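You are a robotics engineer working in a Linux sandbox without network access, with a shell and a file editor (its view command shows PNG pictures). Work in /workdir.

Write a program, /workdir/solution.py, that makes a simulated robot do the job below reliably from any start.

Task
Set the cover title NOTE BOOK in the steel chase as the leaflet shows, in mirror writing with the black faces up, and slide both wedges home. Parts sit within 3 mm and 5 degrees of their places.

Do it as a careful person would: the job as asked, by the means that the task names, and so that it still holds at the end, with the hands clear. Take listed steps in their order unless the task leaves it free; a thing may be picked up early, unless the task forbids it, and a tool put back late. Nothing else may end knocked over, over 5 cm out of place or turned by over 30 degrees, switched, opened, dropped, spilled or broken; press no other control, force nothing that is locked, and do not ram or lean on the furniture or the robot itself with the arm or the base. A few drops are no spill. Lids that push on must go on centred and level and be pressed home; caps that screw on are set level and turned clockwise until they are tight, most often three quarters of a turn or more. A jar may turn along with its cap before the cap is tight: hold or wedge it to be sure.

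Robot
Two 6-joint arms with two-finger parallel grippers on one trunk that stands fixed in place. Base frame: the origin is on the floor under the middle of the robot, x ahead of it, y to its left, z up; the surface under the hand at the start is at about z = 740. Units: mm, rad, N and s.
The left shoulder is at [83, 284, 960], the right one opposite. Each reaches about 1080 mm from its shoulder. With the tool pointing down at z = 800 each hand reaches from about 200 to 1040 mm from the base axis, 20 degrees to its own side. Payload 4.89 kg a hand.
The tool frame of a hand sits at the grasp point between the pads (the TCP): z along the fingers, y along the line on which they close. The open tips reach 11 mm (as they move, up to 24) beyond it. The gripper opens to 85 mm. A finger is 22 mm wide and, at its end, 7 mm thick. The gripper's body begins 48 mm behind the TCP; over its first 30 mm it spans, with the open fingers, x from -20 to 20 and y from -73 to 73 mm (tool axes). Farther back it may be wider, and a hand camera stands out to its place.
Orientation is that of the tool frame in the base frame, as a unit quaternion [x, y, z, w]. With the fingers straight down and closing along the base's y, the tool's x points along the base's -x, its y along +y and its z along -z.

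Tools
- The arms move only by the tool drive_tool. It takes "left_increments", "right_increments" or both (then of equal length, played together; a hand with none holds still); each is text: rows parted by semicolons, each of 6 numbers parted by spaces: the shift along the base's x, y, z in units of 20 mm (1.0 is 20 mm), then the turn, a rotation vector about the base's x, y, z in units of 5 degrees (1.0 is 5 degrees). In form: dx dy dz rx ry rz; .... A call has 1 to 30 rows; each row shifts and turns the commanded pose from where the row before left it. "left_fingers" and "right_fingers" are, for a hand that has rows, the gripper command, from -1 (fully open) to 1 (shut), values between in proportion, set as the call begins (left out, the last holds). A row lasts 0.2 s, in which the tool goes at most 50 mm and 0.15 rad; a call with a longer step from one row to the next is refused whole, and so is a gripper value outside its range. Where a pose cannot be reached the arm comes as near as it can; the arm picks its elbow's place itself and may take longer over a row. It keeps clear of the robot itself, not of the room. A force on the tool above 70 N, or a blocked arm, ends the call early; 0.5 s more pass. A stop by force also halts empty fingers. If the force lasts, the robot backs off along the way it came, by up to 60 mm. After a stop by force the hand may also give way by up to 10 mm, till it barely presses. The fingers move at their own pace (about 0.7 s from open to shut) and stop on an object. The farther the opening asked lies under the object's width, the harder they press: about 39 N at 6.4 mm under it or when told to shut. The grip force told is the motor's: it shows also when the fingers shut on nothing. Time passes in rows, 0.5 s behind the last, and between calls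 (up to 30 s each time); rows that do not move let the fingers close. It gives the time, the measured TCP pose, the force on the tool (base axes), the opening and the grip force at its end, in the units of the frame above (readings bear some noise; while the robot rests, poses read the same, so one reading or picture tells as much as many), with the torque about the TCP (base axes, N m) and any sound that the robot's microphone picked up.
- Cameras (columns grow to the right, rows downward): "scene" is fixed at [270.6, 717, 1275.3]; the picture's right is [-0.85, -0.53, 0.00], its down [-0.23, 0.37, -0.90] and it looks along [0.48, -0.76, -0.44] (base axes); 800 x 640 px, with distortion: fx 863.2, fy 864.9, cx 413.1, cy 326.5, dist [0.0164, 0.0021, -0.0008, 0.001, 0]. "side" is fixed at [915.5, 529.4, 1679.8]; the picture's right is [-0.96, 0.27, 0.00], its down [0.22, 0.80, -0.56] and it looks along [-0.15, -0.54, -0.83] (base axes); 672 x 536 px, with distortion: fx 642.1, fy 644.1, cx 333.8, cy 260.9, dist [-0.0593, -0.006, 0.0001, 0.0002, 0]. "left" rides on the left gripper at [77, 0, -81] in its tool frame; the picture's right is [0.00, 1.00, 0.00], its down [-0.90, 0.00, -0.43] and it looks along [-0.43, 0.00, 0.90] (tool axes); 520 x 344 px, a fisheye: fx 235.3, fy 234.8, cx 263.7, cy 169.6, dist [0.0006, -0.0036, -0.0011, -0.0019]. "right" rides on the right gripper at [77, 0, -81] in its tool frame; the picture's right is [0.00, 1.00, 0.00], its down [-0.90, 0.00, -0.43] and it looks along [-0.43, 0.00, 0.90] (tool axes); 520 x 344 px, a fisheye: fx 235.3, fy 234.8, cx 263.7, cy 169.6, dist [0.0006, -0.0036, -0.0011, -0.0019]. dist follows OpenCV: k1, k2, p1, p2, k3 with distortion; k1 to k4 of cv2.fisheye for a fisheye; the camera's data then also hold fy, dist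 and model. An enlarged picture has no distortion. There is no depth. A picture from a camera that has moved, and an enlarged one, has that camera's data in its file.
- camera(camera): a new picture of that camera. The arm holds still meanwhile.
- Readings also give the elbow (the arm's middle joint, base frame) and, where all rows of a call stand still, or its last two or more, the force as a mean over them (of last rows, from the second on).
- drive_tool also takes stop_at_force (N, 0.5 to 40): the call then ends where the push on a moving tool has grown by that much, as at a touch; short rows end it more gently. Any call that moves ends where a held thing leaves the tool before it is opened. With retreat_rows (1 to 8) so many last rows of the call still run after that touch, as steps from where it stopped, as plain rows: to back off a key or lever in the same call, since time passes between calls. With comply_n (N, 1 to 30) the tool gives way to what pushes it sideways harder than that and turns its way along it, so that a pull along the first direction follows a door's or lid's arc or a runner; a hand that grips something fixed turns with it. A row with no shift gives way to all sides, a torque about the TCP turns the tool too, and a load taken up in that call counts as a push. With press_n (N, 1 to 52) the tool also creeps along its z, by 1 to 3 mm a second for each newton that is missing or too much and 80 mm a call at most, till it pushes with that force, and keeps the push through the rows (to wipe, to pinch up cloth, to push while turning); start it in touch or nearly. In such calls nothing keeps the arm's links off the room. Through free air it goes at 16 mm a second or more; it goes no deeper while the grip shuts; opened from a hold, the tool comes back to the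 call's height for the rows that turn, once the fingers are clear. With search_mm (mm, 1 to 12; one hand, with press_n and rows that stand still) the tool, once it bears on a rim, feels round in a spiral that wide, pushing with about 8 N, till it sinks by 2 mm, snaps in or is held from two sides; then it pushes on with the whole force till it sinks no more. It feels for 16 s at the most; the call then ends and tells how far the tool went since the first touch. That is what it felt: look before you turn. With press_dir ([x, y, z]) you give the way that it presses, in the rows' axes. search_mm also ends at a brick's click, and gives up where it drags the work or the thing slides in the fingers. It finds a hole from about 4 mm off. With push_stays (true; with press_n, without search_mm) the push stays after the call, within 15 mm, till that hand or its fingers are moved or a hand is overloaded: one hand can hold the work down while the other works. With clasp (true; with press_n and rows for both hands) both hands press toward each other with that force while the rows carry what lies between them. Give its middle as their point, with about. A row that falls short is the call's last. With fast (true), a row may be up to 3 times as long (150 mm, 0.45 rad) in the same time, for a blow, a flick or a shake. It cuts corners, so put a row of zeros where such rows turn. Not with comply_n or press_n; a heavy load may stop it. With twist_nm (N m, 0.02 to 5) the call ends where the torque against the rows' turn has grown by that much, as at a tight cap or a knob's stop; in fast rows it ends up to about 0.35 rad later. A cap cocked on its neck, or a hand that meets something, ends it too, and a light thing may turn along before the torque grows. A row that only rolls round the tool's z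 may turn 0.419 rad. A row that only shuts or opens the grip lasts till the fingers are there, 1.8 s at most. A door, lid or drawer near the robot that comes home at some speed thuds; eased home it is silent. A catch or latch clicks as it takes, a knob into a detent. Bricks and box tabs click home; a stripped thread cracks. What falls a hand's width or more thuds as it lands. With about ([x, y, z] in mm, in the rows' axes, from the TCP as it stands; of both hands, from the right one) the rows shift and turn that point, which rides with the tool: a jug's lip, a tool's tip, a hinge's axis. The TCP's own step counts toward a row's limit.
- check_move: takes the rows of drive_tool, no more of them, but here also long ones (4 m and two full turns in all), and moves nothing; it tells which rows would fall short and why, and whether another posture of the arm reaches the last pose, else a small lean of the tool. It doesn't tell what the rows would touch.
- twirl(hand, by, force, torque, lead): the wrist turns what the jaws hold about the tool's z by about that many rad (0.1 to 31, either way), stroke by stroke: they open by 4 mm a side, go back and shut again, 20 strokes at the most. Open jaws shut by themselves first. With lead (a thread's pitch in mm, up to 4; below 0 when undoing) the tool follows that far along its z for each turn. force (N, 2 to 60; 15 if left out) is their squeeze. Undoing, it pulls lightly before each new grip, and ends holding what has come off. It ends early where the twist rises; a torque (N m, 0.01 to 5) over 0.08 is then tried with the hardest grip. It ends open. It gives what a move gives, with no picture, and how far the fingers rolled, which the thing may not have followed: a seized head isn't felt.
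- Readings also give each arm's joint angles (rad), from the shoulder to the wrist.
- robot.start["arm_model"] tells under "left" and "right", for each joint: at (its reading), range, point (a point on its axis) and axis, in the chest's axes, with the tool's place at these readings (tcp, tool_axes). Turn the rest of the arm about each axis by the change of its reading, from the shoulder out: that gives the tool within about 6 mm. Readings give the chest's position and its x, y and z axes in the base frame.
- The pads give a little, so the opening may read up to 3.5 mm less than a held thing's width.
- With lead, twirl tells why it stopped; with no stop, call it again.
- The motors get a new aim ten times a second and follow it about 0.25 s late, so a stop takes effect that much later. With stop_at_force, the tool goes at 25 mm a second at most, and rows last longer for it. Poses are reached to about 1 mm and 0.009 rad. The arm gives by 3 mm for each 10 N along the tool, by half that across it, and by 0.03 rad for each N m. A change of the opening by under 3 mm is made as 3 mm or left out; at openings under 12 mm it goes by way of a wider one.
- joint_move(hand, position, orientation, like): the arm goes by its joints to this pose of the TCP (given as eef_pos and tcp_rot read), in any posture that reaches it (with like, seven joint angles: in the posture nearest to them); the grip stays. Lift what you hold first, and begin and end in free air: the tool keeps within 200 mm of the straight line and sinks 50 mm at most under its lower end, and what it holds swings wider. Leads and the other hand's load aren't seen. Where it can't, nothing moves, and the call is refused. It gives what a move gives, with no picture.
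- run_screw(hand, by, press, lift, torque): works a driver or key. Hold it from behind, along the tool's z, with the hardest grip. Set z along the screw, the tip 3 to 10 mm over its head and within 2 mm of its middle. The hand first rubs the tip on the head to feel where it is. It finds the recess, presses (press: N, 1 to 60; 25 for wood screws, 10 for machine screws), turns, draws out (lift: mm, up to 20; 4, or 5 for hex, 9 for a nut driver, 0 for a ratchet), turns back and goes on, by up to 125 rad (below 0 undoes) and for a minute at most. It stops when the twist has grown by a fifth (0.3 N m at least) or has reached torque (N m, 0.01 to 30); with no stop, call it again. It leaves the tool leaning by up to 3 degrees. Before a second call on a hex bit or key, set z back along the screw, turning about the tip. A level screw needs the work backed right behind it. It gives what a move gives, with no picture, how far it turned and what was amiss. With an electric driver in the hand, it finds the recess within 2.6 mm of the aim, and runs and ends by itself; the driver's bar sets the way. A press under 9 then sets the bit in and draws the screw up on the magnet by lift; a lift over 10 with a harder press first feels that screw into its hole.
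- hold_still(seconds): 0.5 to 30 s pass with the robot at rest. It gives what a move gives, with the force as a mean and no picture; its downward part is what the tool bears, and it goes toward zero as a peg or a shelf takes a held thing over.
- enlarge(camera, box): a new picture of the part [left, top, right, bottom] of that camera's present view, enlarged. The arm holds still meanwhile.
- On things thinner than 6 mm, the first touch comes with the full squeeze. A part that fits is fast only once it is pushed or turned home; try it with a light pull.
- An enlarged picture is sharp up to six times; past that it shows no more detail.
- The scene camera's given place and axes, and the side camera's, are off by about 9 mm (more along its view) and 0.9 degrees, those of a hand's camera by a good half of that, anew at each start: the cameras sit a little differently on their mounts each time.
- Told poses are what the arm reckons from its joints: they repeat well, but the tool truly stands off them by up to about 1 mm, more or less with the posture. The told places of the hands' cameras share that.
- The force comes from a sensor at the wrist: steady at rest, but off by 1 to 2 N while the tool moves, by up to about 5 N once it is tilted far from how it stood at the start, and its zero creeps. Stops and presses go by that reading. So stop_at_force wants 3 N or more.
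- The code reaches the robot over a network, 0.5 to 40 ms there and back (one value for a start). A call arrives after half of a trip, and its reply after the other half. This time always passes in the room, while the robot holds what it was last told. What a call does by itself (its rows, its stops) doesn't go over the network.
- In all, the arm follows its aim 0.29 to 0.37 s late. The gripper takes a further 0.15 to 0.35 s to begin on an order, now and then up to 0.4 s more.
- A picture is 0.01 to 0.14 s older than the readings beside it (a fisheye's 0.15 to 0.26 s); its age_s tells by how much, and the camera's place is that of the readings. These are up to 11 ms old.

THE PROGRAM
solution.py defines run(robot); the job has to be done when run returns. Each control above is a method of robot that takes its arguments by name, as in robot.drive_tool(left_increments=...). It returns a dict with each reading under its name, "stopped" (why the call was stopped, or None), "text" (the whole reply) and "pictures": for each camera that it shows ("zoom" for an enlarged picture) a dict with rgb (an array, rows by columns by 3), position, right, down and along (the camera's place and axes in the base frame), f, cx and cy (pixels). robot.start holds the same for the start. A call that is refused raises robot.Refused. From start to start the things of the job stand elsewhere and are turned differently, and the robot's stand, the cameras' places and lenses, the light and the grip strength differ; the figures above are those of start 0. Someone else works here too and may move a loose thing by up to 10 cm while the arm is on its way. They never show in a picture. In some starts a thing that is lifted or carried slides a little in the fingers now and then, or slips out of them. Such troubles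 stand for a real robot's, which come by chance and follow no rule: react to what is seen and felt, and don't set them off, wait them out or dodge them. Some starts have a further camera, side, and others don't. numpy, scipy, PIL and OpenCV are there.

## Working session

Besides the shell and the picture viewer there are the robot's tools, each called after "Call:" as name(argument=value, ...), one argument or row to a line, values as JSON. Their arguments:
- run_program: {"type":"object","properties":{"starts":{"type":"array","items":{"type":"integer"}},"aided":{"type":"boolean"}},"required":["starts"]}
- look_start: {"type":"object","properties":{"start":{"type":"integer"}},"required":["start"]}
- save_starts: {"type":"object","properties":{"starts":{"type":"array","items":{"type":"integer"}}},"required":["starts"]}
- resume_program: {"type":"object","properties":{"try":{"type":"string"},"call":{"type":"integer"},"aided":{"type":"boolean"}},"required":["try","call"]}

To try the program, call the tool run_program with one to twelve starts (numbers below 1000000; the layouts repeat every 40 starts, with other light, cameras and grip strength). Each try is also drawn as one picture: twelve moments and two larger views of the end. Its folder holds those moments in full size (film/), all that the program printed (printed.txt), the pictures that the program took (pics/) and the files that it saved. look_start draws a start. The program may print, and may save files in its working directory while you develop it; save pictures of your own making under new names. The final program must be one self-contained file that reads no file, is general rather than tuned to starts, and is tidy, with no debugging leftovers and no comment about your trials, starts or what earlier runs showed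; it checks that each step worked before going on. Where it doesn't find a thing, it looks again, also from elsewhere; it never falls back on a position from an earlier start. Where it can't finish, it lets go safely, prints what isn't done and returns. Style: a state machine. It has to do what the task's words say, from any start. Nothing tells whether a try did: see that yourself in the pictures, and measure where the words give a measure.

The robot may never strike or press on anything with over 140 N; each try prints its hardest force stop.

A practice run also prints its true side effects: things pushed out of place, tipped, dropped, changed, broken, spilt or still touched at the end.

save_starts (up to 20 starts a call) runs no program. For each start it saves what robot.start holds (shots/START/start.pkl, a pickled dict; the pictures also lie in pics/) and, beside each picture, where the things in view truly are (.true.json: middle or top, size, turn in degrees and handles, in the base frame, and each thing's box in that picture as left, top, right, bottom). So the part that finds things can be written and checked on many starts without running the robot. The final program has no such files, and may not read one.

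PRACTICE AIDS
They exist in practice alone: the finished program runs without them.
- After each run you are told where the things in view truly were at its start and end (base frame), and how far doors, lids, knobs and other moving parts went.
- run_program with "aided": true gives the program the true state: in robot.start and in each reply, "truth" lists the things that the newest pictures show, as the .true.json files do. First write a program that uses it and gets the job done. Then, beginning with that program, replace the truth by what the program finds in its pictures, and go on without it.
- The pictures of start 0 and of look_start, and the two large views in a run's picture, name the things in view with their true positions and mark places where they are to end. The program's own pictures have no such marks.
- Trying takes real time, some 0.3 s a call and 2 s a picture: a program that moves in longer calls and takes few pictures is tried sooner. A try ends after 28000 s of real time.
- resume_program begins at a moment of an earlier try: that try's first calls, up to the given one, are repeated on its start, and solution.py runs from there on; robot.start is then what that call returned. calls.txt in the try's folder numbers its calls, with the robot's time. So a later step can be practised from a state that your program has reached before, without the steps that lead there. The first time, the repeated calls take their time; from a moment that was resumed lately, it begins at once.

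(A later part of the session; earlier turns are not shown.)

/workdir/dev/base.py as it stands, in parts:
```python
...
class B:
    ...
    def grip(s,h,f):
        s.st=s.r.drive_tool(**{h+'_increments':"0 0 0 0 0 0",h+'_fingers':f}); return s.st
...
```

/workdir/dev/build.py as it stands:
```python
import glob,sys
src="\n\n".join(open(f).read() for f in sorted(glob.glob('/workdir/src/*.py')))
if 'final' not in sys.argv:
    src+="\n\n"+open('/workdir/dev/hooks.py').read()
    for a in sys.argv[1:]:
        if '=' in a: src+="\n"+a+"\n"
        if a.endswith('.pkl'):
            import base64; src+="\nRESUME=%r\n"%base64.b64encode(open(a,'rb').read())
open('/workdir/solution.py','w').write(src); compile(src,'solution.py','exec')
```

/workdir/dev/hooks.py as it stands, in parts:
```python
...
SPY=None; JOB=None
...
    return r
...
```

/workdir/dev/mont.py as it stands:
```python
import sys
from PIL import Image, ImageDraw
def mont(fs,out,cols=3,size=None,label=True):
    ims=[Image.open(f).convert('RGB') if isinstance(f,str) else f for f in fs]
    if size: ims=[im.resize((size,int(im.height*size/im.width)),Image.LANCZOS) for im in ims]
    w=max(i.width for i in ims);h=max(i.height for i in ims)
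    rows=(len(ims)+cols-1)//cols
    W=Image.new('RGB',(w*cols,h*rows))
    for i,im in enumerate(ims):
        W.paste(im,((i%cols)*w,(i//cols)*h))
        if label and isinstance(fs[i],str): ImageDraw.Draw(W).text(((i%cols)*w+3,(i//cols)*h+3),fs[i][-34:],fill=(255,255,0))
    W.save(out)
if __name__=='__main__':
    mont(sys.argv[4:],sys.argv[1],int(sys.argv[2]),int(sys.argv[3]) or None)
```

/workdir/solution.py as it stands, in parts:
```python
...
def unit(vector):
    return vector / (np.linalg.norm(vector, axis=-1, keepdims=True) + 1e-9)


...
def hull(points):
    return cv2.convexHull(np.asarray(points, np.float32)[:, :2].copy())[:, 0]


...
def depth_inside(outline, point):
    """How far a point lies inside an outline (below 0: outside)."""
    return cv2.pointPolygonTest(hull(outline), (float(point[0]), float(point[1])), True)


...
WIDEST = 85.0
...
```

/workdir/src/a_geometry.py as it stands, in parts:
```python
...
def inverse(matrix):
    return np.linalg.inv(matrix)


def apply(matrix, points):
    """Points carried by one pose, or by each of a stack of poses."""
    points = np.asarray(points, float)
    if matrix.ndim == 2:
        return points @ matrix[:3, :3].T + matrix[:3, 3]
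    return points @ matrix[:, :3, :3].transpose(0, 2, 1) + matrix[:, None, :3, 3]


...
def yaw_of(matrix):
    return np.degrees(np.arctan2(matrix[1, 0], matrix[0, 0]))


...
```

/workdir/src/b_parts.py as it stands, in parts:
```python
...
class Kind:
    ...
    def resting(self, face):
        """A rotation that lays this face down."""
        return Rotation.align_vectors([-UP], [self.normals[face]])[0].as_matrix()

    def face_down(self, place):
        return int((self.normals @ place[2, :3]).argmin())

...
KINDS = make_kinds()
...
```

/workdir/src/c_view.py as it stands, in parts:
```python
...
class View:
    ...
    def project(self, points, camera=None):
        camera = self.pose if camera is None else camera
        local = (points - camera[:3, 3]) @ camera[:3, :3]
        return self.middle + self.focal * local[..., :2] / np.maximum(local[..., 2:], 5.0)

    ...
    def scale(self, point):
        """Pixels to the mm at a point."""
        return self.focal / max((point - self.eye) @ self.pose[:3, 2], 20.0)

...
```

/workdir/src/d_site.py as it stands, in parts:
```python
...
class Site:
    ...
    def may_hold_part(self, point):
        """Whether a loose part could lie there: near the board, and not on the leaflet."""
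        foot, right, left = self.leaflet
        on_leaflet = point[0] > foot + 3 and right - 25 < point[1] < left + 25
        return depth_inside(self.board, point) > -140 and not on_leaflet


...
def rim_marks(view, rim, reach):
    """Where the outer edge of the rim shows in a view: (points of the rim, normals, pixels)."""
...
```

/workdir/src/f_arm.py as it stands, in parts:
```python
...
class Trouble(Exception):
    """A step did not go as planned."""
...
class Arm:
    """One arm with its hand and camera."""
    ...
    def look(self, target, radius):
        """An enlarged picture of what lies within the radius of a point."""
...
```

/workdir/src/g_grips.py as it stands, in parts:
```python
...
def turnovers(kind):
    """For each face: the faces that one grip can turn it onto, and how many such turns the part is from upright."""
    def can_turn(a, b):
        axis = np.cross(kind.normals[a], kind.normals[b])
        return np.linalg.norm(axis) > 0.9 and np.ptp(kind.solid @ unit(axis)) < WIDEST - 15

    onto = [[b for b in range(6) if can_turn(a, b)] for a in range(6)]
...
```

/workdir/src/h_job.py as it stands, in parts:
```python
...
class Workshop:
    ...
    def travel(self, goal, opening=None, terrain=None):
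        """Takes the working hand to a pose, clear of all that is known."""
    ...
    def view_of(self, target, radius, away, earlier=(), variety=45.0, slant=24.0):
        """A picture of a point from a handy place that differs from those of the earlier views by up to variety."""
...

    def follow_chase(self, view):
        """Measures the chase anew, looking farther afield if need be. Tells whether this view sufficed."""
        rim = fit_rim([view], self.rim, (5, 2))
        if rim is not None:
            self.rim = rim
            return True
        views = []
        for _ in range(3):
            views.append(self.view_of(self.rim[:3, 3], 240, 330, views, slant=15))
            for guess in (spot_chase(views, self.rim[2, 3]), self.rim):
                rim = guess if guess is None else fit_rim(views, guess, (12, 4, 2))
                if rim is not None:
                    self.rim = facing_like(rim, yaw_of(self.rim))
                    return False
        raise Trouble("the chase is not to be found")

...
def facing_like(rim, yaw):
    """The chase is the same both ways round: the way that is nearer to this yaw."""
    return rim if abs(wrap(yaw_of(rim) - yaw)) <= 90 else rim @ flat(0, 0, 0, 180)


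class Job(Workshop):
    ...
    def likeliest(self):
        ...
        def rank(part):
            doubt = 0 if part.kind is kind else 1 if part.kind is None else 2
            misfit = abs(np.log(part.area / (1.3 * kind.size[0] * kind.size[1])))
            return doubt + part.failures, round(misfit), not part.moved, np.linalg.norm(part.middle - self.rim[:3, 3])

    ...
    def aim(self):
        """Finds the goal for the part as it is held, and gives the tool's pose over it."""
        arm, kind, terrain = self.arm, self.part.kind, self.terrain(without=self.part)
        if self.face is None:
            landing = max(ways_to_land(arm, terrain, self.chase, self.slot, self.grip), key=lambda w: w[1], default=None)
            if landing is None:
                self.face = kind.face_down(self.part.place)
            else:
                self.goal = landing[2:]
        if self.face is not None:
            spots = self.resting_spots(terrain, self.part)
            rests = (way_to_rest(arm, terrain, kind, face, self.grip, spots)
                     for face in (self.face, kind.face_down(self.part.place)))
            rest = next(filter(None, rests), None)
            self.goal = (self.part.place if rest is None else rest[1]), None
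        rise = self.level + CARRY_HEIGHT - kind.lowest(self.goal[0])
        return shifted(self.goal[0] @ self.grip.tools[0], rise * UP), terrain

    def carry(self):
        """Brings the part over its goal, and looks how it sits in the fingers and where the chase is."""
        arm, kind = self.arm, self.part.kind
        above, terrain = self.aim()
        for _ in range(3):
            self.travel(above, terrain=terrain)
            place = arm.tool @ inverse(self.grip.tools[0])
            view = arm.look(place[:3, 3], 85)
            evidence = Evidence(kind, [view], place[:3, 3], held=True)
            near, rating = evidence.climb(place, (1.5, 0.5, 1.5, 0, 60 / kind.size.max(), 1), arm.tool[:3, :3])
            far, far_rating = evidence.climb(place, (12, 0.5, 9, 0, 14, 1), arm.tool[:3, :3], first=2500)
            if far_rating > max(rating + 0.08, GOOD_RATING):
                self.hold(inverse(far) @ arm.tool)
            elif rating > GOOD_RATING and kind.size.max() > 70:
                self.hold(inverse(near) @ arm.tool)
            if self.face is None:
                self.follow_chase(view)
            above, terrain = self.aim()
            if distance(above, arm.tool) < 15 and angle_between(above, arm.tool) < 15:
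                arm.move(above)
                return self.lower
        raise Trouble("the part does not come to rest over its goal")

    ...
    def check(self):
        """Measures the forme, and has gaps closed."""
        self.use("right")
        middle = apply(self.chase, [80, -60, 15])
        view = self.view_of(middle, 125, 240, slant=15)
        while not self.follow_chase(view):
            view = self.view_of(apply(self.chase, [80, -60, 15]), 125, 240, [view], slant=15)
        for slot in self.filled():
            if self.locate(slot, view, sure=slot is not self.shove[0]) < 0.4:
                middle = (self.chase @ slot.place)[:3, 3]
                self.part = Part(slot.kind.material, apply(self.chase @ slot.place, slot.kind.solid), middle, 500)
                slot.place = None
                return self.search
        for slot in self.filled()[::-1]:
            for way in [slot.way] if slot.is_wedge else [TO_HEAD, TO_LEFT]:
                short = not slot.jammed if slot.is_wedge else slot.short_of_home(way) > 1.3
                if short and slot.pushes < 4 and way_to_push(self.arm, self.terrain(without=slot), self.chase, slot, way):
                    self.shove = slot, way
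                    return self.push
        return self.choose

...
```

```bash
def log(*a): print('[%d]'%SPY.n,*a)
def f1(v): return np.array2string(np.array(v,float).round(1),separator=' ').replace('  ',' ')
def truth_near(p,mat=None):
    T=[t for t in SPY.last if 'chase' not in t['name']]
    return min(T,key=lambda t:np.linalg.norm(np.array(t['centre'])-p),default=None)
def vs_truth(kind,P):
    c=apply(P,[0,0,1.0*(kind.glyph is not None)]); t=truth_near(c)
    if t is None or kind.name=='wedge': return ''
    return '| T %s d%s yaw%+.1f tilt %d'%(t['name'].split()[-1],f1(c-t['centre']),(yaw_of(P)-t['yaw']+90)%180-90,t['tilt'])
def keep(name,obj):
    if KEEP: pickle.dump(obj,open('%03d_%s.pkl'%(SPY.n,name),'wb'))
def bare(v):
    w=copy.copy(v); w.cache={}; return w
def draw(name,v,items):
    img=np.clip(v.rgb*1.2,0,255).astype(np.uint8)
    for kind,P in items:
        c=v.project(apply(P,kind.corners))
        for i,j in kind.edges:
            if j<4 or len(items)==1: cv2.line(img,tuple(np.round(c[i]*8).astype(int)),tuple(np.round(c[j]*8).astype(int)),(255,0,0) if j<4 else (0,255,255),1,cv2.LINE_AA,3)
    cv2.imwrite('d%03d_%s.jpg'%(SPY.n,name),img[...,::-1])
_recognise=recognise
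def recognise(m,S,levels,expected=None):
    k,P,r=_recognise(m,S,levels,expected)
    log('   rec',len(S),JOB.arm.side[0],k.name,'r%.2f'%r,f1(P[:3,3]),'yaw %.0f face %d tilt %.0f low %.1f'%(yaw_of(P),k.face_down(P),np.degrees(np.arccos(np.clip(P[2,2],-1,1))),k.lowest(P)),vs_truth(k,P))
    draw('rec',S[-1][0],[(k,P)]); keep('rec',(m,[(bare(v),o) for v,o in S],levels,expected,SPY.last))
    return k,P,r
_climb=Evidence.climb; _einit=Evidence.__init__
def einit(s,kind,views,middle,**kw):
    _einit(s,kind,views,middle,**kw); s.held=kw.get('held')
def climb(s,place,spread,axes=np.eye(3),first=120):
    P,r=_climb(s,place,spread,axes,first)
    if s.held:
        d=axes.T@(P-place)[:3,3]; a=axes.T@Rotation.from_matrix(P[:3,:3]@place[:3,:3].T).as_rotvec(degrees=True)
        log('   hand r%.2f'%r,f1(d),f1(a),vs_truth(s.kind,P))
        if first>120: draw('hand',s.layers[0][0],[(s.kind,P)]); keep('hand',(s.kind.name,bare(s.layers[0][0]),place,axes,SPY.last))
    return P,r
Evidence.climb=climb; Evidence.__init__=einit
_locate=Workshop.locate
def locate(s,slot,view,sure):
    if slot is s.filled()[0]: s._rep=[]; keep('check',(bare(view),s.rim,[(i,x.place) for i,x in enumerate(s.slots)],SPY.last))
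    r=_locate(s,slot,view,sure)
    d=(slot.place-slot.home)[:2,3]*[1,-1]; y=wrap(yaw_of(slot.place)-yaw_of(slot.home))
    if not sure or r<0.5 or np.abs(d).max()>1.3 or s.slots[-1].place is not None:
        log('   at',slot.kind.name,'r%.2f'%r,f1(d),'%.1fdeg'%y,vs_truth(slot.kind,s.chase@slot.place))
    if slot is s.filled()[-1]: draw('check',view,[(x.kind,s.chase@x.place) for x in s.filled()])
    return r
Workshop.locate=locate
_fit_rim=fit_rim
def fit_rim(views,rim,reaches,calibrate=False,known=False):
    r=_fit_rim(views,rim,reaches,calibrate,known)
    if calibrate:
        e=views[0].camera.error; keep('calib',([bare(v) for v in views],rim))
        log('   calib',None if r is None else (f1(r[:3,3]),round(yaw_of(r),2)),f1(e[:3,3]),f1(Rotation.from_matrix(e[:3,:3]).as_rotvec(degrees=True)),[(t['centre'],t['yaw']) for t in SPY.last if 'chase' in t['name']])
    elif r is None: log('   rim not fitted')
    elif distance(r,rim)>1.2 or angle_between(r,rim)>0.7: log('   rim moved',f1((r-rim)[:2,3]),'%.1f'%angle_between(r,rim))
    return r
fit_rim.__globals__['fit_rim']=fit_rim
_feel=Arm.feel
def feel(s,goal,force,slow=10.0):
    st=s.tool; t=_feel(s,goal,force,slow); u=unit((goal-st)[:3,3])
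    if VERBOSE>1: log('   feel',force,'touch' if t else 'free','left %.1f of %.1f'%((goal-s.tool)[:3,3]@u,distance(goal,st)))
    return t
Arm.feel=feel
def snapshot(job):
    P=lambda p:dict(p.__dict__,kind=p.kind and p.kind.name)
    return dict(level=job.level,site=job.site.__dict__,rim=job.rim,cams={h:a.camera.__dict__ for h,a in job.arms.items()},arm=job.arm.side,
      slots=[(s.place,s.pushes,s.jammed) for s in job.slots],loose=[P(p) for p in job.loose],mount={h:(a.mount,{k:v for k,v in a.lens.items() if k!='rgb'}) for h,a in job.arms.items()})
def restore(job,d):
    job.level,job.rim,job.calibrated,job.surveys=d['level'],d['rim'],True,1
    job.site=Site(**d['site']); job.arm=job.arms[d['arm']]
    for h,a in job.arms.items(): a.camera.__dict__.update(d['cams'][h]); a.mount=d['mount'][h][0]
    for s,v in zip(job.slots,d['slots']): s.place,s.pushes,s.jammed=v
    for p in d['loose']:
        q=Part(None,None,None,None); q.__dict__.update(p); q.kind=KINDS.get(p['kind']); job.loose.append(q)
def run(robot):
    global SPY,JOB
    SPY=Spy(robot)
    if RESUME:
        d=pickle.loads(base64.b64decode(RESUME))
        SPY.start=dict(robot.start,pictures={h:dict(d['mount'][h][1],rgb=np.zeros((344,520,3))) for h in('left','right')})
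    JOB=job=Job(SPY); state=job.begin
    if RESUME: restore(job,d); state=job.choose
    t0=time.time(); c0=time.process_time()
    for _ in range(900):
        name=state.__name__
        if name=='choose':
            pickle.dump(snapshot(job),open('state%03d.pkl'%SPY.n,'wb'))
            if len(job.filled())>=STOP_AFTER: state=job.finish
        try:
            state=state()
            if name=='survey' and job.site: log('survey',f1(job.site.board[[0,2],:2].ravel()),f1(job.site.leaflet),'level %.1f'%job.level,[(p.material[:2],*p.middle[:2].astype(int).tolist(),int(p.area)) for p in job.loose])
            if name=='choose' and job.slot: log('CHOOSE',job.slots.index(job.slot),job.slot.kind.name,job.part and f1(job.part.middle))
            if name=='plan' and state==job.pick:
                T=job.part.place@job.grip.tools[0]
                log('   plan',job.arm.side,'face',job.face,'merit %.2f w %.1f open %.0f lean %.0f'%(job.grip.merits[0],job.grip.widths[0],job.opening,lean_of(T)),'tip',f1(apply(job.grip.tools[0],[0,0,tip_reach(job.grip.widths[0])])))
            if name=='pick': log('   picked %.1f'%job.arm.width)
            if name=='lower' and job.face is not None: log('   rested',f1(job.part.middle))
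            if name in('search','make_room','give_up','push'): log('  ',name,*((job.shove[0].kind.name,'v' if job.shove[1][1] else 'u',job.shove[0].jammed) if name=='push' else ()))
        except (Trouble,robot.Refused) as e:
            log('TROUBLE in',name,':',e)
            state=None if state==job.finish else job.finish if state==job.give_up else job.recover
        if state is None: break
    log('END calls',SPY.n,'pics',SPY.pics,'sim',SPY.t,'real %.0f cpu %.0f'%(time.time()-t0,time.process_time()-c0),'troubles',job.troubles)
E
python3 dev/build.py STOP_AFTER=3 VERBOSE=2 KEEP=True && python3 - <<'E'
import time,sys
sys.path.insert(0,'/workdir')
from solution import *
for k in KINDS.values():
    t=time.time(); g=grips_of(k); print(k.name,len(g),'%.1fs'%(time.time()-t),turnovers(k)[1],g.merits.max().round(2))
E
```

```text
N 24728 0.9s [2, 0, 1, 1, 1, 1] 1.43
O 24740 0.9s [2, 0, 1, 1, 1, 1] 1.43
T 24128 0.9s [2, 0, 1, 1, 1, 1] 1.44
E 24054 0.8s [2, 0, 1, 1, 1, 1] 1.44
B 24430 0.9s [2, 0, 1, 1, 1, 1] 1.44
K 24800 0.9s [2, 0, 1, 1, 1, 1] 1.43
rule 20470 0.9s [2, 0, 2, 1, 2, 1] 1.47
spacer 23714 0.8s [0, 0, 1, 1, 1, 1] 1.45
bar 18330 1.0s [0, 0, 2, 1, 2, 1] 1.44
block 35618 1.3s [0, 0, 1, 1, 1, 1] 1.44
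long stick 21272 1.2s [2, 0, 2, 1, 2, 1] 1.44
short stick 22994 0.9s [2, 0, 1, 2, 1, 2] 1.45
wedge 24144 0.8s [0, 0, 1, 1, 1, 1] 1.44
```

```bash
cd /workdir; python3 - <<'E'
p='/workdir/src/g_grips.py'; s=open(p).read()
s=s.replace('''        return np.linalg.norm(axis) > 0.9 and np.ptp(kind.solid @ unit(axis)) < WIDEST - 15
''','''        return np.linalg.norm(axis) > 0.9 and np.ptp(kind.solid @ unit(axis)) < WIDEST - 15 and kind.stands_on(b)
''')
open(p,'w').write(s)
p='/workdir/src/b_parts.py'; s=open(p).read()
s=s.replace('''    def face_down(self, place):''','''    def stands_on(self, face):
        """Whether its weight falls well within this face."""
        moments = cv2.moments(hull(self.outline))
        weight = np.array([moments["m10"], moments["m01"], 0]) / moments["m00"]
        rotation = self.resting(face)
        return depth_inside(self.faces[face] @ rotation.T, rotation @ weight) > 3.6

    def face_down(self, place):''')
open(p,'w').write(s)
E
python3 dev/build.py STOP_AFTER=3 VERBOSE=2 KEEP=True && python3 - <<'E'
import time,sys
sys.path.insert(0,'/workdir')
from solution import *
for k in list(KINDS.values())[6:]: print(k.name,turnovers(k))
E
```

```text
rule ([[3, 5], [3, 5], [3, 5], [0, 1, 2, 4], [3, 5], [0, 1, 2, 4]], [2, 0, 2, 1, 2, 1])
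spacer ([[2, 3, 4, 5], [2, 3, 4, 5], [0, 1, 3, 5], [0, 1, 2, 4], [0, 1, 3, 5], [0, 1, 2, 4]], [0, 0, 1, 1, 1, 1])
bar ([[3, 5], [3, 5], [3, 5], [0, 1, 2, 4], [3, 5], [0, 1, 2, 4]], [0, 0, 2, 1, 2, 1])
block ([[2, 3, 4, 5], [2, 3, 4, 5], [0, 1, 3, 5], [0, 1, 2, 4], [0, 1, 3, 5], [0, 1, 2, 4]], [0, 0, 1, 1, 1, 1])
long stick ([[5], [5], [5], [0, 1, 2, 4], [5], [0, 1, 2, 4]], [2, 0, 2, 1, 2, 1])
short stick ([[4], [4], [0, 1, 3, 5], [4], [0, 1, 3, 5], [4]], [2, 0, 1, 2, 1, 2])
wedge ([[2, 3, 4, 5], [2, 3, 4, 5], [0, 1, 3, 5], [0, 1, 2, 4], [0, 1, 3, 5], [0, 1, 2, 4]], [0, 0, 1, 1, 1, 1])
```

Call:
run_program(
  starts=[8],
  aided=true,
)

```text
start 8: the program crashed; ended at 95 s after 48 calls; force stops 0; side effects: none; picture: runs/010_start8/film.png
truly, at the start (base frame, mm): steel chase middle [681.0, -70.0, 761.0], turned -90.0 degrees; long beech bar middle [861.0, -362.0, 761.0], turned -60.0 degrees; short beech block middle [657.0, -252.0, 761.0], turned -177.0 degrees; lead spacer middle [522.0, 138.0, 749.0], turned -163.0 degrees; brass letter e middle [685.0, 159.0, 764.0], turned 119.0 degrees; brass letter t middle [668.0, 61.0, 764.0], turned -163.0 degrees; brass letter o middle [828.0, 243.0, 764.0], turned -175.0 degrees; brass letter n middle [625.0, 67.0, 764.0], turned -4.0 degrees; lead spacer middle [674.0, 285.0, 761.0], turned 65.0 degrees; brass letter k middle [777.0, 64.0, 764.0], turned -76.0 degrees; brass letter o middle [873.0, 255.0, 764.0], turned 174.0 degrees; brass letter o middle [569.0, -144.0, 764.0], turned 4.0 degrees; brass letter b middle [792.0, 310.0, 764.0], turned 160.0 degrees; brass line rule middle [771.0, -310.0, 764.0], turned -90.0 degrees; short tapered stick middle [568.0, -291.0, 761.0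], turned -4.0 degrees; long tapered stick middle [681.0, -415.0, 761.0], turned 59.0 degrees
truly, at the end (base frame, mm): steel chase middle [681.0, -70.0, 761.0], turned -90.0 degrees; long beech bar middle [861.0, -362.0, 761.0], turned -60.0 degrees; short beech block middle [657.0, -252.0, 761.0], turned -177.0 degrees; lead spacer middle [522.0, 138.0, 749.0], turned -163.0 degrees; brass letter e middle [685.0, 159.0, 764.0], turned 119.0 degrees; brass letter t middle [668.0, 61.0, 764.0], turned -163.0 degrees; brass letter o middle [828.0, 243.0, 764.0], turned -175.0 degrees; brass letter n middle [625.0, 67.0, 764.0], turned -4.0 degrees; lead spacer middle [674.0, 285.0, 761.0], turned 65.0 degrees; brass letter k middle [777.0, 64.0, 764.0], turned -76.0 degrees; brass letter o middle [873.0, 255.0, 764.0], turned 174.0 degrees; brass letter o middle [569.0, -144.0, 764.0], turned 4.0 degrees; brass letter b middle [792.0, 310.0, 764.0], turned 160.0 degrees; brass line rule middle [771.0, -310.0, 764.0], turned -90.0 degrees; short tapered stick middle [568.0, -291.0, 761.0], turned -4.0 degrees; long tapered stick middle [681.0, -415.0, 761.0], turned 59.0 degrees
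[21]    feel 4 touch left 16.4 of 63.7
Traceback (most recent call last):
  File "solution.py", line 1897, in run
    state=state()
  File "solution.py", line 1499, in survey
    self.calibrate(views)
    ~~~~~~~~~~~~~~^^^^^^^
  File "solution.py", line 1522, in calibrate
    rim = fit_rim(self.arms["right"].views, self.rim, (14, 5, 2), calibrate=True)
  File "solution.py", line 1859, in fit_rim
    e=views[0].camera.error; keep('calib',([bare(v) for v in views],rim))
                             ~~~~^^^^^^^^^^^^^^^^^^^^^^^^^^^^^^^^^^^^^^^^
  File "solution.py", line 1818, in keep
    if KEEP: pickle.dump(obj,open('%03d_%s.pkl'%(SPY.n,name),'wb'))
             ~~~~~~~~~~~^^^^^^^^^^^^^^^^^^^^^^^^^^^^^^^^^^^^^^^^^^^
_pickle.PicklingError: Can't pickle <class '<run_path>.View'>: import of module '<run_path>' failed
```

```bash
cd /workdir; wc -l solution.py src/*.py dev/hooks.py; python3 - <<'E'
p='/workdir/dev/hooks.py'; s=open(p).read()
s=s.replace("""    w=copy.copy(v); w.cache={}; return w""","""    return dict(v.__dict__,cache={},camera=dict(v.camera.__dict__))""")
open(p,'w').write(s)
E
python3 dev/build.py STOP_AFTER=3 VERBOSE=2 KEEP=True
```

```text
  1916 solution.py
   118 src/a_geometry.py
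   162 src/b_parts.py
   126 src/c_view.py
   197 src/d_site.py
   210 src/e_recognise.py
   233 src/f_arm.py
   169 src/g_grips.py
   561 src/h_job.py
   118 dev/hooks.py
  3810 total
```

Call:
run_program(
  starts=[8],
  aided=true,
)

```text
start 8: the program crashed; ended at 149 s after 82 calls; force stops 0; side effects: none; picture: runs/011_start8/film.png
truly, at the start (base frame, mm): steel chase middle [681.0, -70.0, 761.0], turned -90.0 degrees; long beech bar middle [861.0, -362.0, 761.0], turned -60.0 degrees; short beech block middle [657.0, -252.0, 761.0], turned -177.0 degrees; lead spacer middle [522.0, 138.0, 749.0], turned -163.0 degrees; brass letter e middle [685.0, 159.0, 764.0], turned 119.0 degrees; brass letter t middle [668.0, 61.0, 764.0], turned -163.0 degrees; brass letter o middle [828.0, 243.0, 764.0], turned -175.0 degrees; brass letter n middle [625.0, 67.0, 764.0], turned -4.0 degrees; lead spacer middle [674.0, 285.0, 761.0], turned 65.0 degrees; brass letter k middle [777.0, 64.0, 764.0], turned -76.0 degrees; brass letter o middle [873.0, 255.0, 764.0], turned 174.0 degrees; brass letter o middle [569.0, -144.0, 764.0], turned 4.0 degrees; brass letter b middle [792.0, 310.0, 764.0], turned 160.0 degrees; brass line rule middle [771.0, -310.0, 764.0], turned -90.0 degrees; short tapered stick middle [568.0, -291.0, 761.0], turned -4.0 degrees; long tapered stick middle [681.0, -415.0, 761.0], turned 59.0 degrees
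truly, at the end (base frame, mm): steel chase middle [681.0, -70.0, 761.0], turned -90.0 degrees; long beech bar middle [434.0, -61.0, 749.0], turned 0.0 degrees; short beech block middle [657.0, -252.0, 761.0], turned -177.0 degrees; lead spacer middle [522.0, 138.0, 749.0], turned -163.0 degrees; brass letter e middle [685.0, 159.0, 764.0], turned 119.0 degrees; brass letter t middle [668.0, 61.0, 764.0], turned -163.0 degrees; brass letter o middle [828.0, 243.0, 764.0], turned -175.0 degrees; brass letter n middle [625.0, 67.0, 764.0], turned -4.0 degrees; lead spacer middle [674.0, 285.0, 761.0], turned 65.0 degrees; brass letter k middle [777.0, 64.0, 764.0], turned -76.0 degrees; brass letter o middle [873.0, 255.0, 764.0], turned 174.0 degrees; brass letter o middle [569.0, -144.0, 764.0], turned 4.0 degrees; brass letter b middle [792.0, 310.0, 764.0], turned 160.0 degrees; brass line rule middle [771.0, -310.0, 764.0], turned -90.0 degrees; short tapered stick middle [568.0, -291.0, 761.0], turned -4.0 degrees; long tapered stick middle [681.0, -415.0, 761.0], turned 59.0 degrees
]    rec 2 r bar r0.83 [ 861.6 -361.8 762.4] yaw -60 face 0 tilt 180 low 753.4 | T bar d[0.6 0.2 1.4] yaw+0.2 tilt 0
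[55]    plan right face None merit 2.66 w 20.0 open 34 lean 0 tip [0. 0. 3.7]
[57]    feel 6 free left -1.0 of 31.6
[59]    picked 20.0
[61]    hand r0.81 [-0.5 1.  0.8] [-0. -0.4 -0. ] | T bar d[ 1.5 -1.1 0.3] yaw+0.2 tilt 0
[61]    hand r0.82 [-0.6 0.9 1.6] [-0. -1.2 -0.1] | T bar d[ 1.5 -1.1 -0.5] yaw+0.2 tilt 0
[61]    rim not fitted
[65]    hand r0.82 [-0.1 -0.1 0.2] [-0. -0.1 -0. ] | T bar d[ 1.3 -0.9 0.7] yaw+0.4 tilt 0
[65]    hand r0.83 [-0.2 -0.1 0.7] [-0. -0.7 -0. ] | T bar d[ 1.3 -1.  0.2] yaw+0.4 tilt 0
[65]    rim not fitted
[69]    hand r0.82 [ 0.2 -0.1 -0.2] [ 0. -0.2 -0.1] | T bar d[ 1.5 -0.7 0.6] yaw+0.3 tilt 1
[69]    hand r0.82 [ 0.2 -0.1 0.1] [-0. -0.5 -0.2] | T bar d[ 1.5 -0.7 0.3] yaw+0.4 tilt 1
[69]    rim not fitted
[71] TROUBLE in carry : the part does not come to rest over its goal
[74]    hand r0.78 [-0.3 -0.7 -0.3] [-0.  0.2 0.1] | T bar d[0.8 0.5 1.1] yaw-0.3 tilt 1
[74]    hand r0.78 [-0.4 -0.7 0.1] [ 0. -0.1 0.1] | T bar d[0.9 0.5 0.7] yaw-0.3 tilt 1
[76]    feel 4 touch left 8.7 of 65.6
[78]    rested [435.7 -60.2 750.4]
[78] CHOOSE 0 bar [435.7 -60.2 750.4]
[82]    rec 2 r bar r0.81 [434.5 -59.8 750.4] yaw 0 face 0 tilt 180 low 741.4 | T bar d[0.5 1.2 1.4] yaw+0.1 tilt 0
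Traceback (most recent call last):
  File "solution.py", line 1897, in run
    state=state()
  File "solution.py", line 1550, in inspect
    if not self.identify(self.part):
           ~~~~~~~~~~~~~^^^^^^^^^^^
  File "solution.py", line 1417, in identify
    kind, place, rating = recognise(part.material, sightings, levels, expected)
                          ~~~~~~~~~^^^^^^^^^^^^^^^^^^^^^^^^^^^^^^^^^^^^^^^^^^^^
  File "solution.py", line 1832, in recognise
    draw('rec',S[-1][0],[(k,P)]); keep('rec',(m,[(bare(v),o) for v,o in S],levels,expected,SPY.last))
                                  ~~~~^^^^^^^^^^^^^^^^^^^^^^^^^^^^^^^^^^^^^^^^^^^^^^^^^^^^^^^^^^^^^^^
  File "solution.py", line 1818, in keep
    if KEEP: pickle.dump(obj,open('%03d_%s.pkl'%(SPY.n,name),'wb'))
             ~~~~~~~~~~~^^^^^^^^^^^^^^^^^^^^^^^^^^^^^^^^^^^^^^^^^^^
_pickle.PicklingError: Can't pickle <class '<run_path>.Kind'>: import of module '<run_path>' failed
```

```bash
cd /workdir; head -8 runs/011_start8/printed.txt | cut -c1-600; ls runs/011_start8; python3 dev/mont.py dev/m.png 3 480 runs/011_start8/d061_hand.jpg runs/011_start8/d074_hand.jpg runs/011_start8/d055_rec.jpg
```

```text
[21]    feel 4 touch left 16.4 of 65.5
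[47]    calib ('[681.1 -69.6 772.4]', np.float64(-90.05)) [ 4.2 -0.3 3. ] [ 0.1 -0.2 -0.3] [([681.0, -70.0, 761.0], -90.0)]
[47]    calib ('[681.2 -69.6 772.4]', np.float64(-90.16)) [-2.5 0.2 1.7] [-0.2 -0.5 0.3] [([681.0, -70.0, 761.0], -90.0)]
[47] survey [ 560. -488. 880. 348.] [ 892. -282.  140.9] level 753.4 [('or', 742, -225, 647), ('or', 827, -191, 787), ('br', 569, -142, 772), ('br', 684, 158, 628), ('br', 777, 64, 812), ('br', 624, 68, 889), ('br', 770, -310, 1283), ('br', 791, 308, 603), ('br', 826, 243, 753), ('br', 667, 62, 822), ('br', 871, 254, 831), ('wa', 566, -285, 1107), ('wa', 673, -419, 4243), ('le', 521, 139, 434), ('le', 675, 285, 469), ('le', 890, -139, 975), ('le', 889, 93, 953), ('le', 894, -86, 1251), ('be', 656, -251, 2103), ('be', 861, -362, 4166)]
[47] CHOOSE 0 bar [ 656.3 -251.7 765.4]
[51]    rec 2 r block r0.84 [ 657.7 -251.6 762.4] yaw 3 face 1 tilt 0 low 753.4 | T block d[0.7 0.4 1.4] yaw+0.0 tilt 0
[51] CHOOSE 0 bar [ 861.6 -362.3 765.4]
[55]    rec 2 r bar r0.83 [ 861.6 -361.8 762.4] yaw -60 face 0 tilt 180 low 753.4 | T bar d[0.6 0.2 1.4] yaw+0.2 tilt 0
047_calib.pkl
051_rec.pkl
055_rec.pkl
061_hand.pkl
065_hand.pkl
069_hand.pkl
074_hand.pkl
082_rec.pkl
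calls.txt
d051_rec.jpg
d055_rec.jpg
d061_hand.jpg
d065_hand.jpg
d069_hand.jpg
d074_hand.jpg
d082_rec.jpg
film
film.png
pics
printed.txt
solution.py
state047.pkl
state051.pkl
state078.pkl
```

View /workdir/dev/m.png

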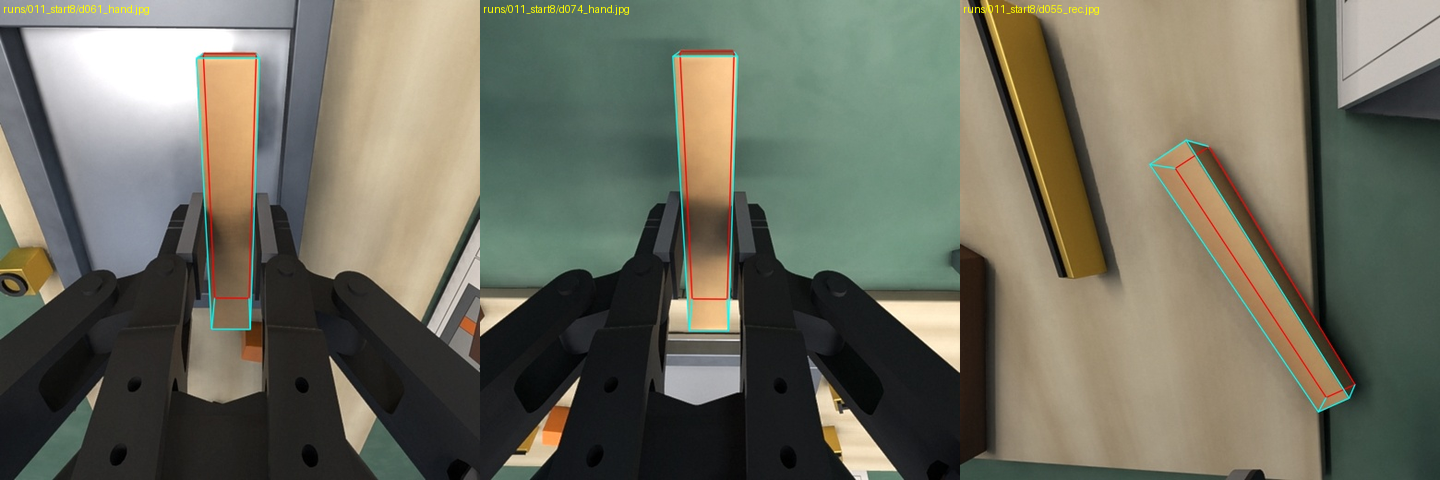

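```bash
cd /workdir; python3 - <<'E'
def sub(p,a,b,n=1):
    s=open(p).read(); assert a in s,(p,a); open(p,'w').write(s.replace(a,b))
sub('src/d_site.py','on_leaflet = point[0] > foot + 3','on_leaflet = point[0] > foot - 12')
open('src/d_site.py','a').write('''

def rim_stays(view, rim):
    """Whether what the view shows of the rim is where it was."""
    marks = rim_marks(view, rim, 5)
    if not marks:
        return False
    points, normals, pixels = marks
    misses = ((view.project(apply(rim, points)) - pixels) * normals).sum(axis=1) / view.scale(rim[:3, 3])
    return (np.abs(misses) < 1.8).sum() >= max(4, 0.7 * len(misses))
''')
sub('src/h_job.py','''    def follow_chase(self, view):
        """Measures the chase anew, looking farther afield if need be. Tells whether this view sufficed."""
        rim = fit_rim([view], self.rim, (5, 2))
        if rim is not None:
            self.rim = rim
            return True
        views = []''','''    def find_chase(self):
        """Finds the chase again after it was not seen where it stood."""
        views = []''')
sub('src/h_job.py','''                    self.rim = facing_like(rim, yaw_of(self.rim))
                    return False
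''','''                    self.rim = facing_like(rim, yaw_of(self.rim))
                    return
''')
sub('src/h_job.py','''        above, terrain = self.aim()
        for _ in range(3):
            self.travel(above, terrain=terrain)
            place = arm.tool @ inverse(self.grip.tools[0])
            view = arm.look(place[:3, 3], 85)
''','''        above, terrain = self.aim()
        for attempt in range(3):
            self.travel(above, terrain=terrain)
            place = arm.tool @ inverse(self.grip.tools[0])
            view = arm.look(apply(arm.tool, [30, 0, 15]), 100)
''')
sub('src/h_job.py','''            if self.face is None:
                self.follow_chase(view)
''','''            if self.face is None and not attempt and not rim_stays(view, self.rim):
                self.find_chase()
''')
sub('src/h_job.py','''        middle = apply(self.chase, [80, -60, 15])
        view = self.view_of(middle, 125, 240, slant=15)
        while not self.follow_chase(view):
            view = self.view_of(apply(self.chase, [80, -60, 15]), 125, 240, [view], slant=15)
''','''        views, rim = [], None
        while rim is None:
            if len(views) == 3:
                raise Trouble("the chase cannot be measured")
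            if views:
                self.find_chase()
            views.append(self.view_of(apply(self.chase, [80, -60, 15]), 125, 240, views, slant=15))
            rim = fit_rim(views[-1:], self.rim, (5, 2))
        self.rim, view = rim, views[-1]
''')
sub('src/h_job.py','''(1.3 * kind.size[0] * kind.size[1])))
            return doubt + part.failures, round(misfit),''','''(1.4 * kind.size[0] * kind.size[1])))
            return doubt + part.failures, round(2 * misfit),''')
sub('dev/hooks.py',"def log(*a): print('[%d]'%SPY.n,*a)","def log(*a):\n    with open('log.txt','a') as f: print('[%d]'%SPY.n,*a,file=f)")
sub('dev/hooks.py',"levels,expected,SPY.last))","levels,expected and expected[0] and (expected[0].name,expected[1]),SPY.last))")
sub('dev/hooks.py',"_feel=Arm.feel","""_stays=rim_stays
def rim_stays(v,r):
    x=_stays(v,r)
    if not x: log('   rim does not stay')
    return x
_feel=Arm.feel""")
E
cat > dev/sub.py <<'E'
def sub(p,a,b):
    p='/workdir/'+p; s=open(p).read(); assert s.count(a)==1,(p,s.count(a),a); open(p,'w').write(s.replace(a,b))
E
python3 dev/build.py VERBOSE=2 KEEP=True
```

```text
(no output)
```

Call:
run_program(
  starts=[8],
  aided=true,
)

```text
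start 8: the program ran to its end; ended at 1333 s after 652 calls; force stops 0; side effects: none; picture: runs/012_start8/film.png
truly, at the start (base frame, mm): steel chase middle [681.0, -70.0, 761.0], turned -90.0 degrees; long beech bar middle [861.0, -362.0, 761.0], turned -60.0 degrees; short beech block middle [657.0, -252.0, 761.0], turned -177.0 degrees; lead spacer middle [522.0, 138.0, 749.0], turned -163.0 degrees; brass letter e middle [685.0, 159.0, 764.0], turned 119.0 degrees; brass letter t middle [668.0, 61.0, 764.0], turned -163.0 degrees; brass letter o middle [828.0, 243.0, 764.0], turned -175.0 degrees; brass letter n middle [625.0, 67.0, 764.0], turned -4.0 degrees; lead spacer middle [674.0, 285.0, 761.0], turned 65.0 degrees; brass letter k middle [777.0, 64.0, 764.0], turned -76.0 degrees; brass letter o middle [873.0, 255.0, 764.0], turned 174.0 degrees; brass letter o middle [569.0, -144.0, 764.0], turned 4.0 degrees; brass letter b middle [792.0, 310.0, 764.0], turned 160.0 degrees; brass line rule middle [771.0, -310.0, 764.0], turned -90.0 degrees; short tapered stick middle [568.0, -291.0, 761.0], turned -4.0 degrees; long tapered stick middle [681.0, -415.0, 761.0], turned 59.0 degrees
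truly, at the end (base frame, mm): steel chase middle [681.0, -70.0, 761.0], turned -90.0 degrees; long beech bar middle [736.0, -51.0, 768.0], turned 90.0 degrees; short beech block middle [697.0, 0.0, 768.0], turned 90.0 degrees; lead spacer middle [714.0, -23.0, 768.0], turned 90.0 degrees; brass letter e middle [714.0, -40.0, 771.0], turned -90.0 degrees; brass letter t middle [714.0, -59.0, 771.0], turned -90.0 degrees; brass letter o middle [680.0, -66.0, 771.0], turned 90.0 degrees; brass letter n middle [714.0, -105.0, 771.0], turned -90.0 degrees; lead spacer middle [680.0, -23.0, 768.0], turned -90.0 degrees; brass letter k middle [680.0, -43.0, 771.0], turned -90.0 degrees; brass letter o middle [680.0, -88.0, 771.0], turned 90.0 degrees; brass letter o middle [714.0, -81.0, 771.0], turned -90.0 degrees; brass letter b middle [680.0, -109.0, 771.0], turned -90.0 degrees; brass line rule middle [697.0, -65.0, 771.0], turned 90.0 degrees; short tapered stick middle [707.0, -129.0, 768.0], turned -90.0 degrees; long tapered stick middle [647.0, -51.0, 768.0], turned -90.0 degrees
Not done: O, O, O
```

```bash
cd /workdir; ls; ls runs | tail -20; ls runs/012_start8 | head -100; wc -l src/*.py
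```

```text
data
dev
pics
runs
shots
solution.py
src
start0
003_start0
004_start0
005_start0
006_start0
007_start0
008_start0
008_start13
008_start25
008_start27
008_start29
008_start34
009_start0
010_start8
011_start8
012_start8
047_calib.pkl
051_rec.pkl
057_hand.pkl
070_check.pkl
074_rec.pkl
088_rec.pkl
094_hand.pkl
107_check.pkl
111_rec.pkl
117_hand.pkl
130_check.pkl
134_rec.pkl
139_rec.pkl
143_rec.pkl
150_hand.pkl
163_check.pkl
167_rec.pkl
173_hand.pkl
186_check.pkl
190_rec.pkl
196_hand.pkl
209_check.pkl
213_rec.pkl
227_rec.pkl
233_hand.pkl
246_check.pkl
250_rec.pkl
256_hand.pkl
269_check.pkl
274_rec.pkl
280_hand.pkl
289_rec.pkl
295_hand.pkl
308_check.pkl
314_check.pkl
320_check.pkl
326_check.pkl
331_rec.pkl
338_hand.pkl
351_check.pkl
356_rec.pkl
362_hand.pkl
371_rec.pkl
378_hand.pkl
391_check.pkl
396_rec.pkl
402_hand.pkl
411_rec.pkl
417_hand.pkl
430_check.pkl
436_check.pkl
442_check.pkl
448_check.pkl
453_rec.pkl
467_rec.pkl
473_hand.pkl
482_rec.pkl
496_rec.pkl
502_hand.pkl
515_check.pkl
521_check.pkl
525_rec.pkl
532_hand.pkl
545_check.pkl
551_check.pkl
557_check.pkl
563_check.pkl
567_rec.pkl
573_hand.pkl
586_check.pkl
590_rec.pkl
603_rec.pkl
609_hand.pkl
619_check.pkl
625_check.pkl
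629_rec.pkl
635_hand.pkl
645_check.pkl
651_check.pkl
calls.txt
d051_rec.jpg
d057_hand.jpg
d070_check.jpg
d074_rec.jpg
d088_rec.jpg
d094_hand.jpg
d107_check.jpg
d111_rec.jpg
d117_hand.jpg
d130_check.jpg
d134_rec.jpg
d139_rec.jpg
d143_rec.jpg
d150_hand.jpg
d163_check.jpg
d167_rec.jpg
d173_hand.jpg
d186_check.jpg
d190_rec.jpg
d196_hand.jpg
  118 src/a_geometry.py
  162 src/b_parts.py
  126 src/c_view.py
  207 src/d_site.py
  210 src/e_recognise.py
  233 src/f_arm.py
  169 src/g_grips.py
  562 src/h_job.py
 1787 total
```

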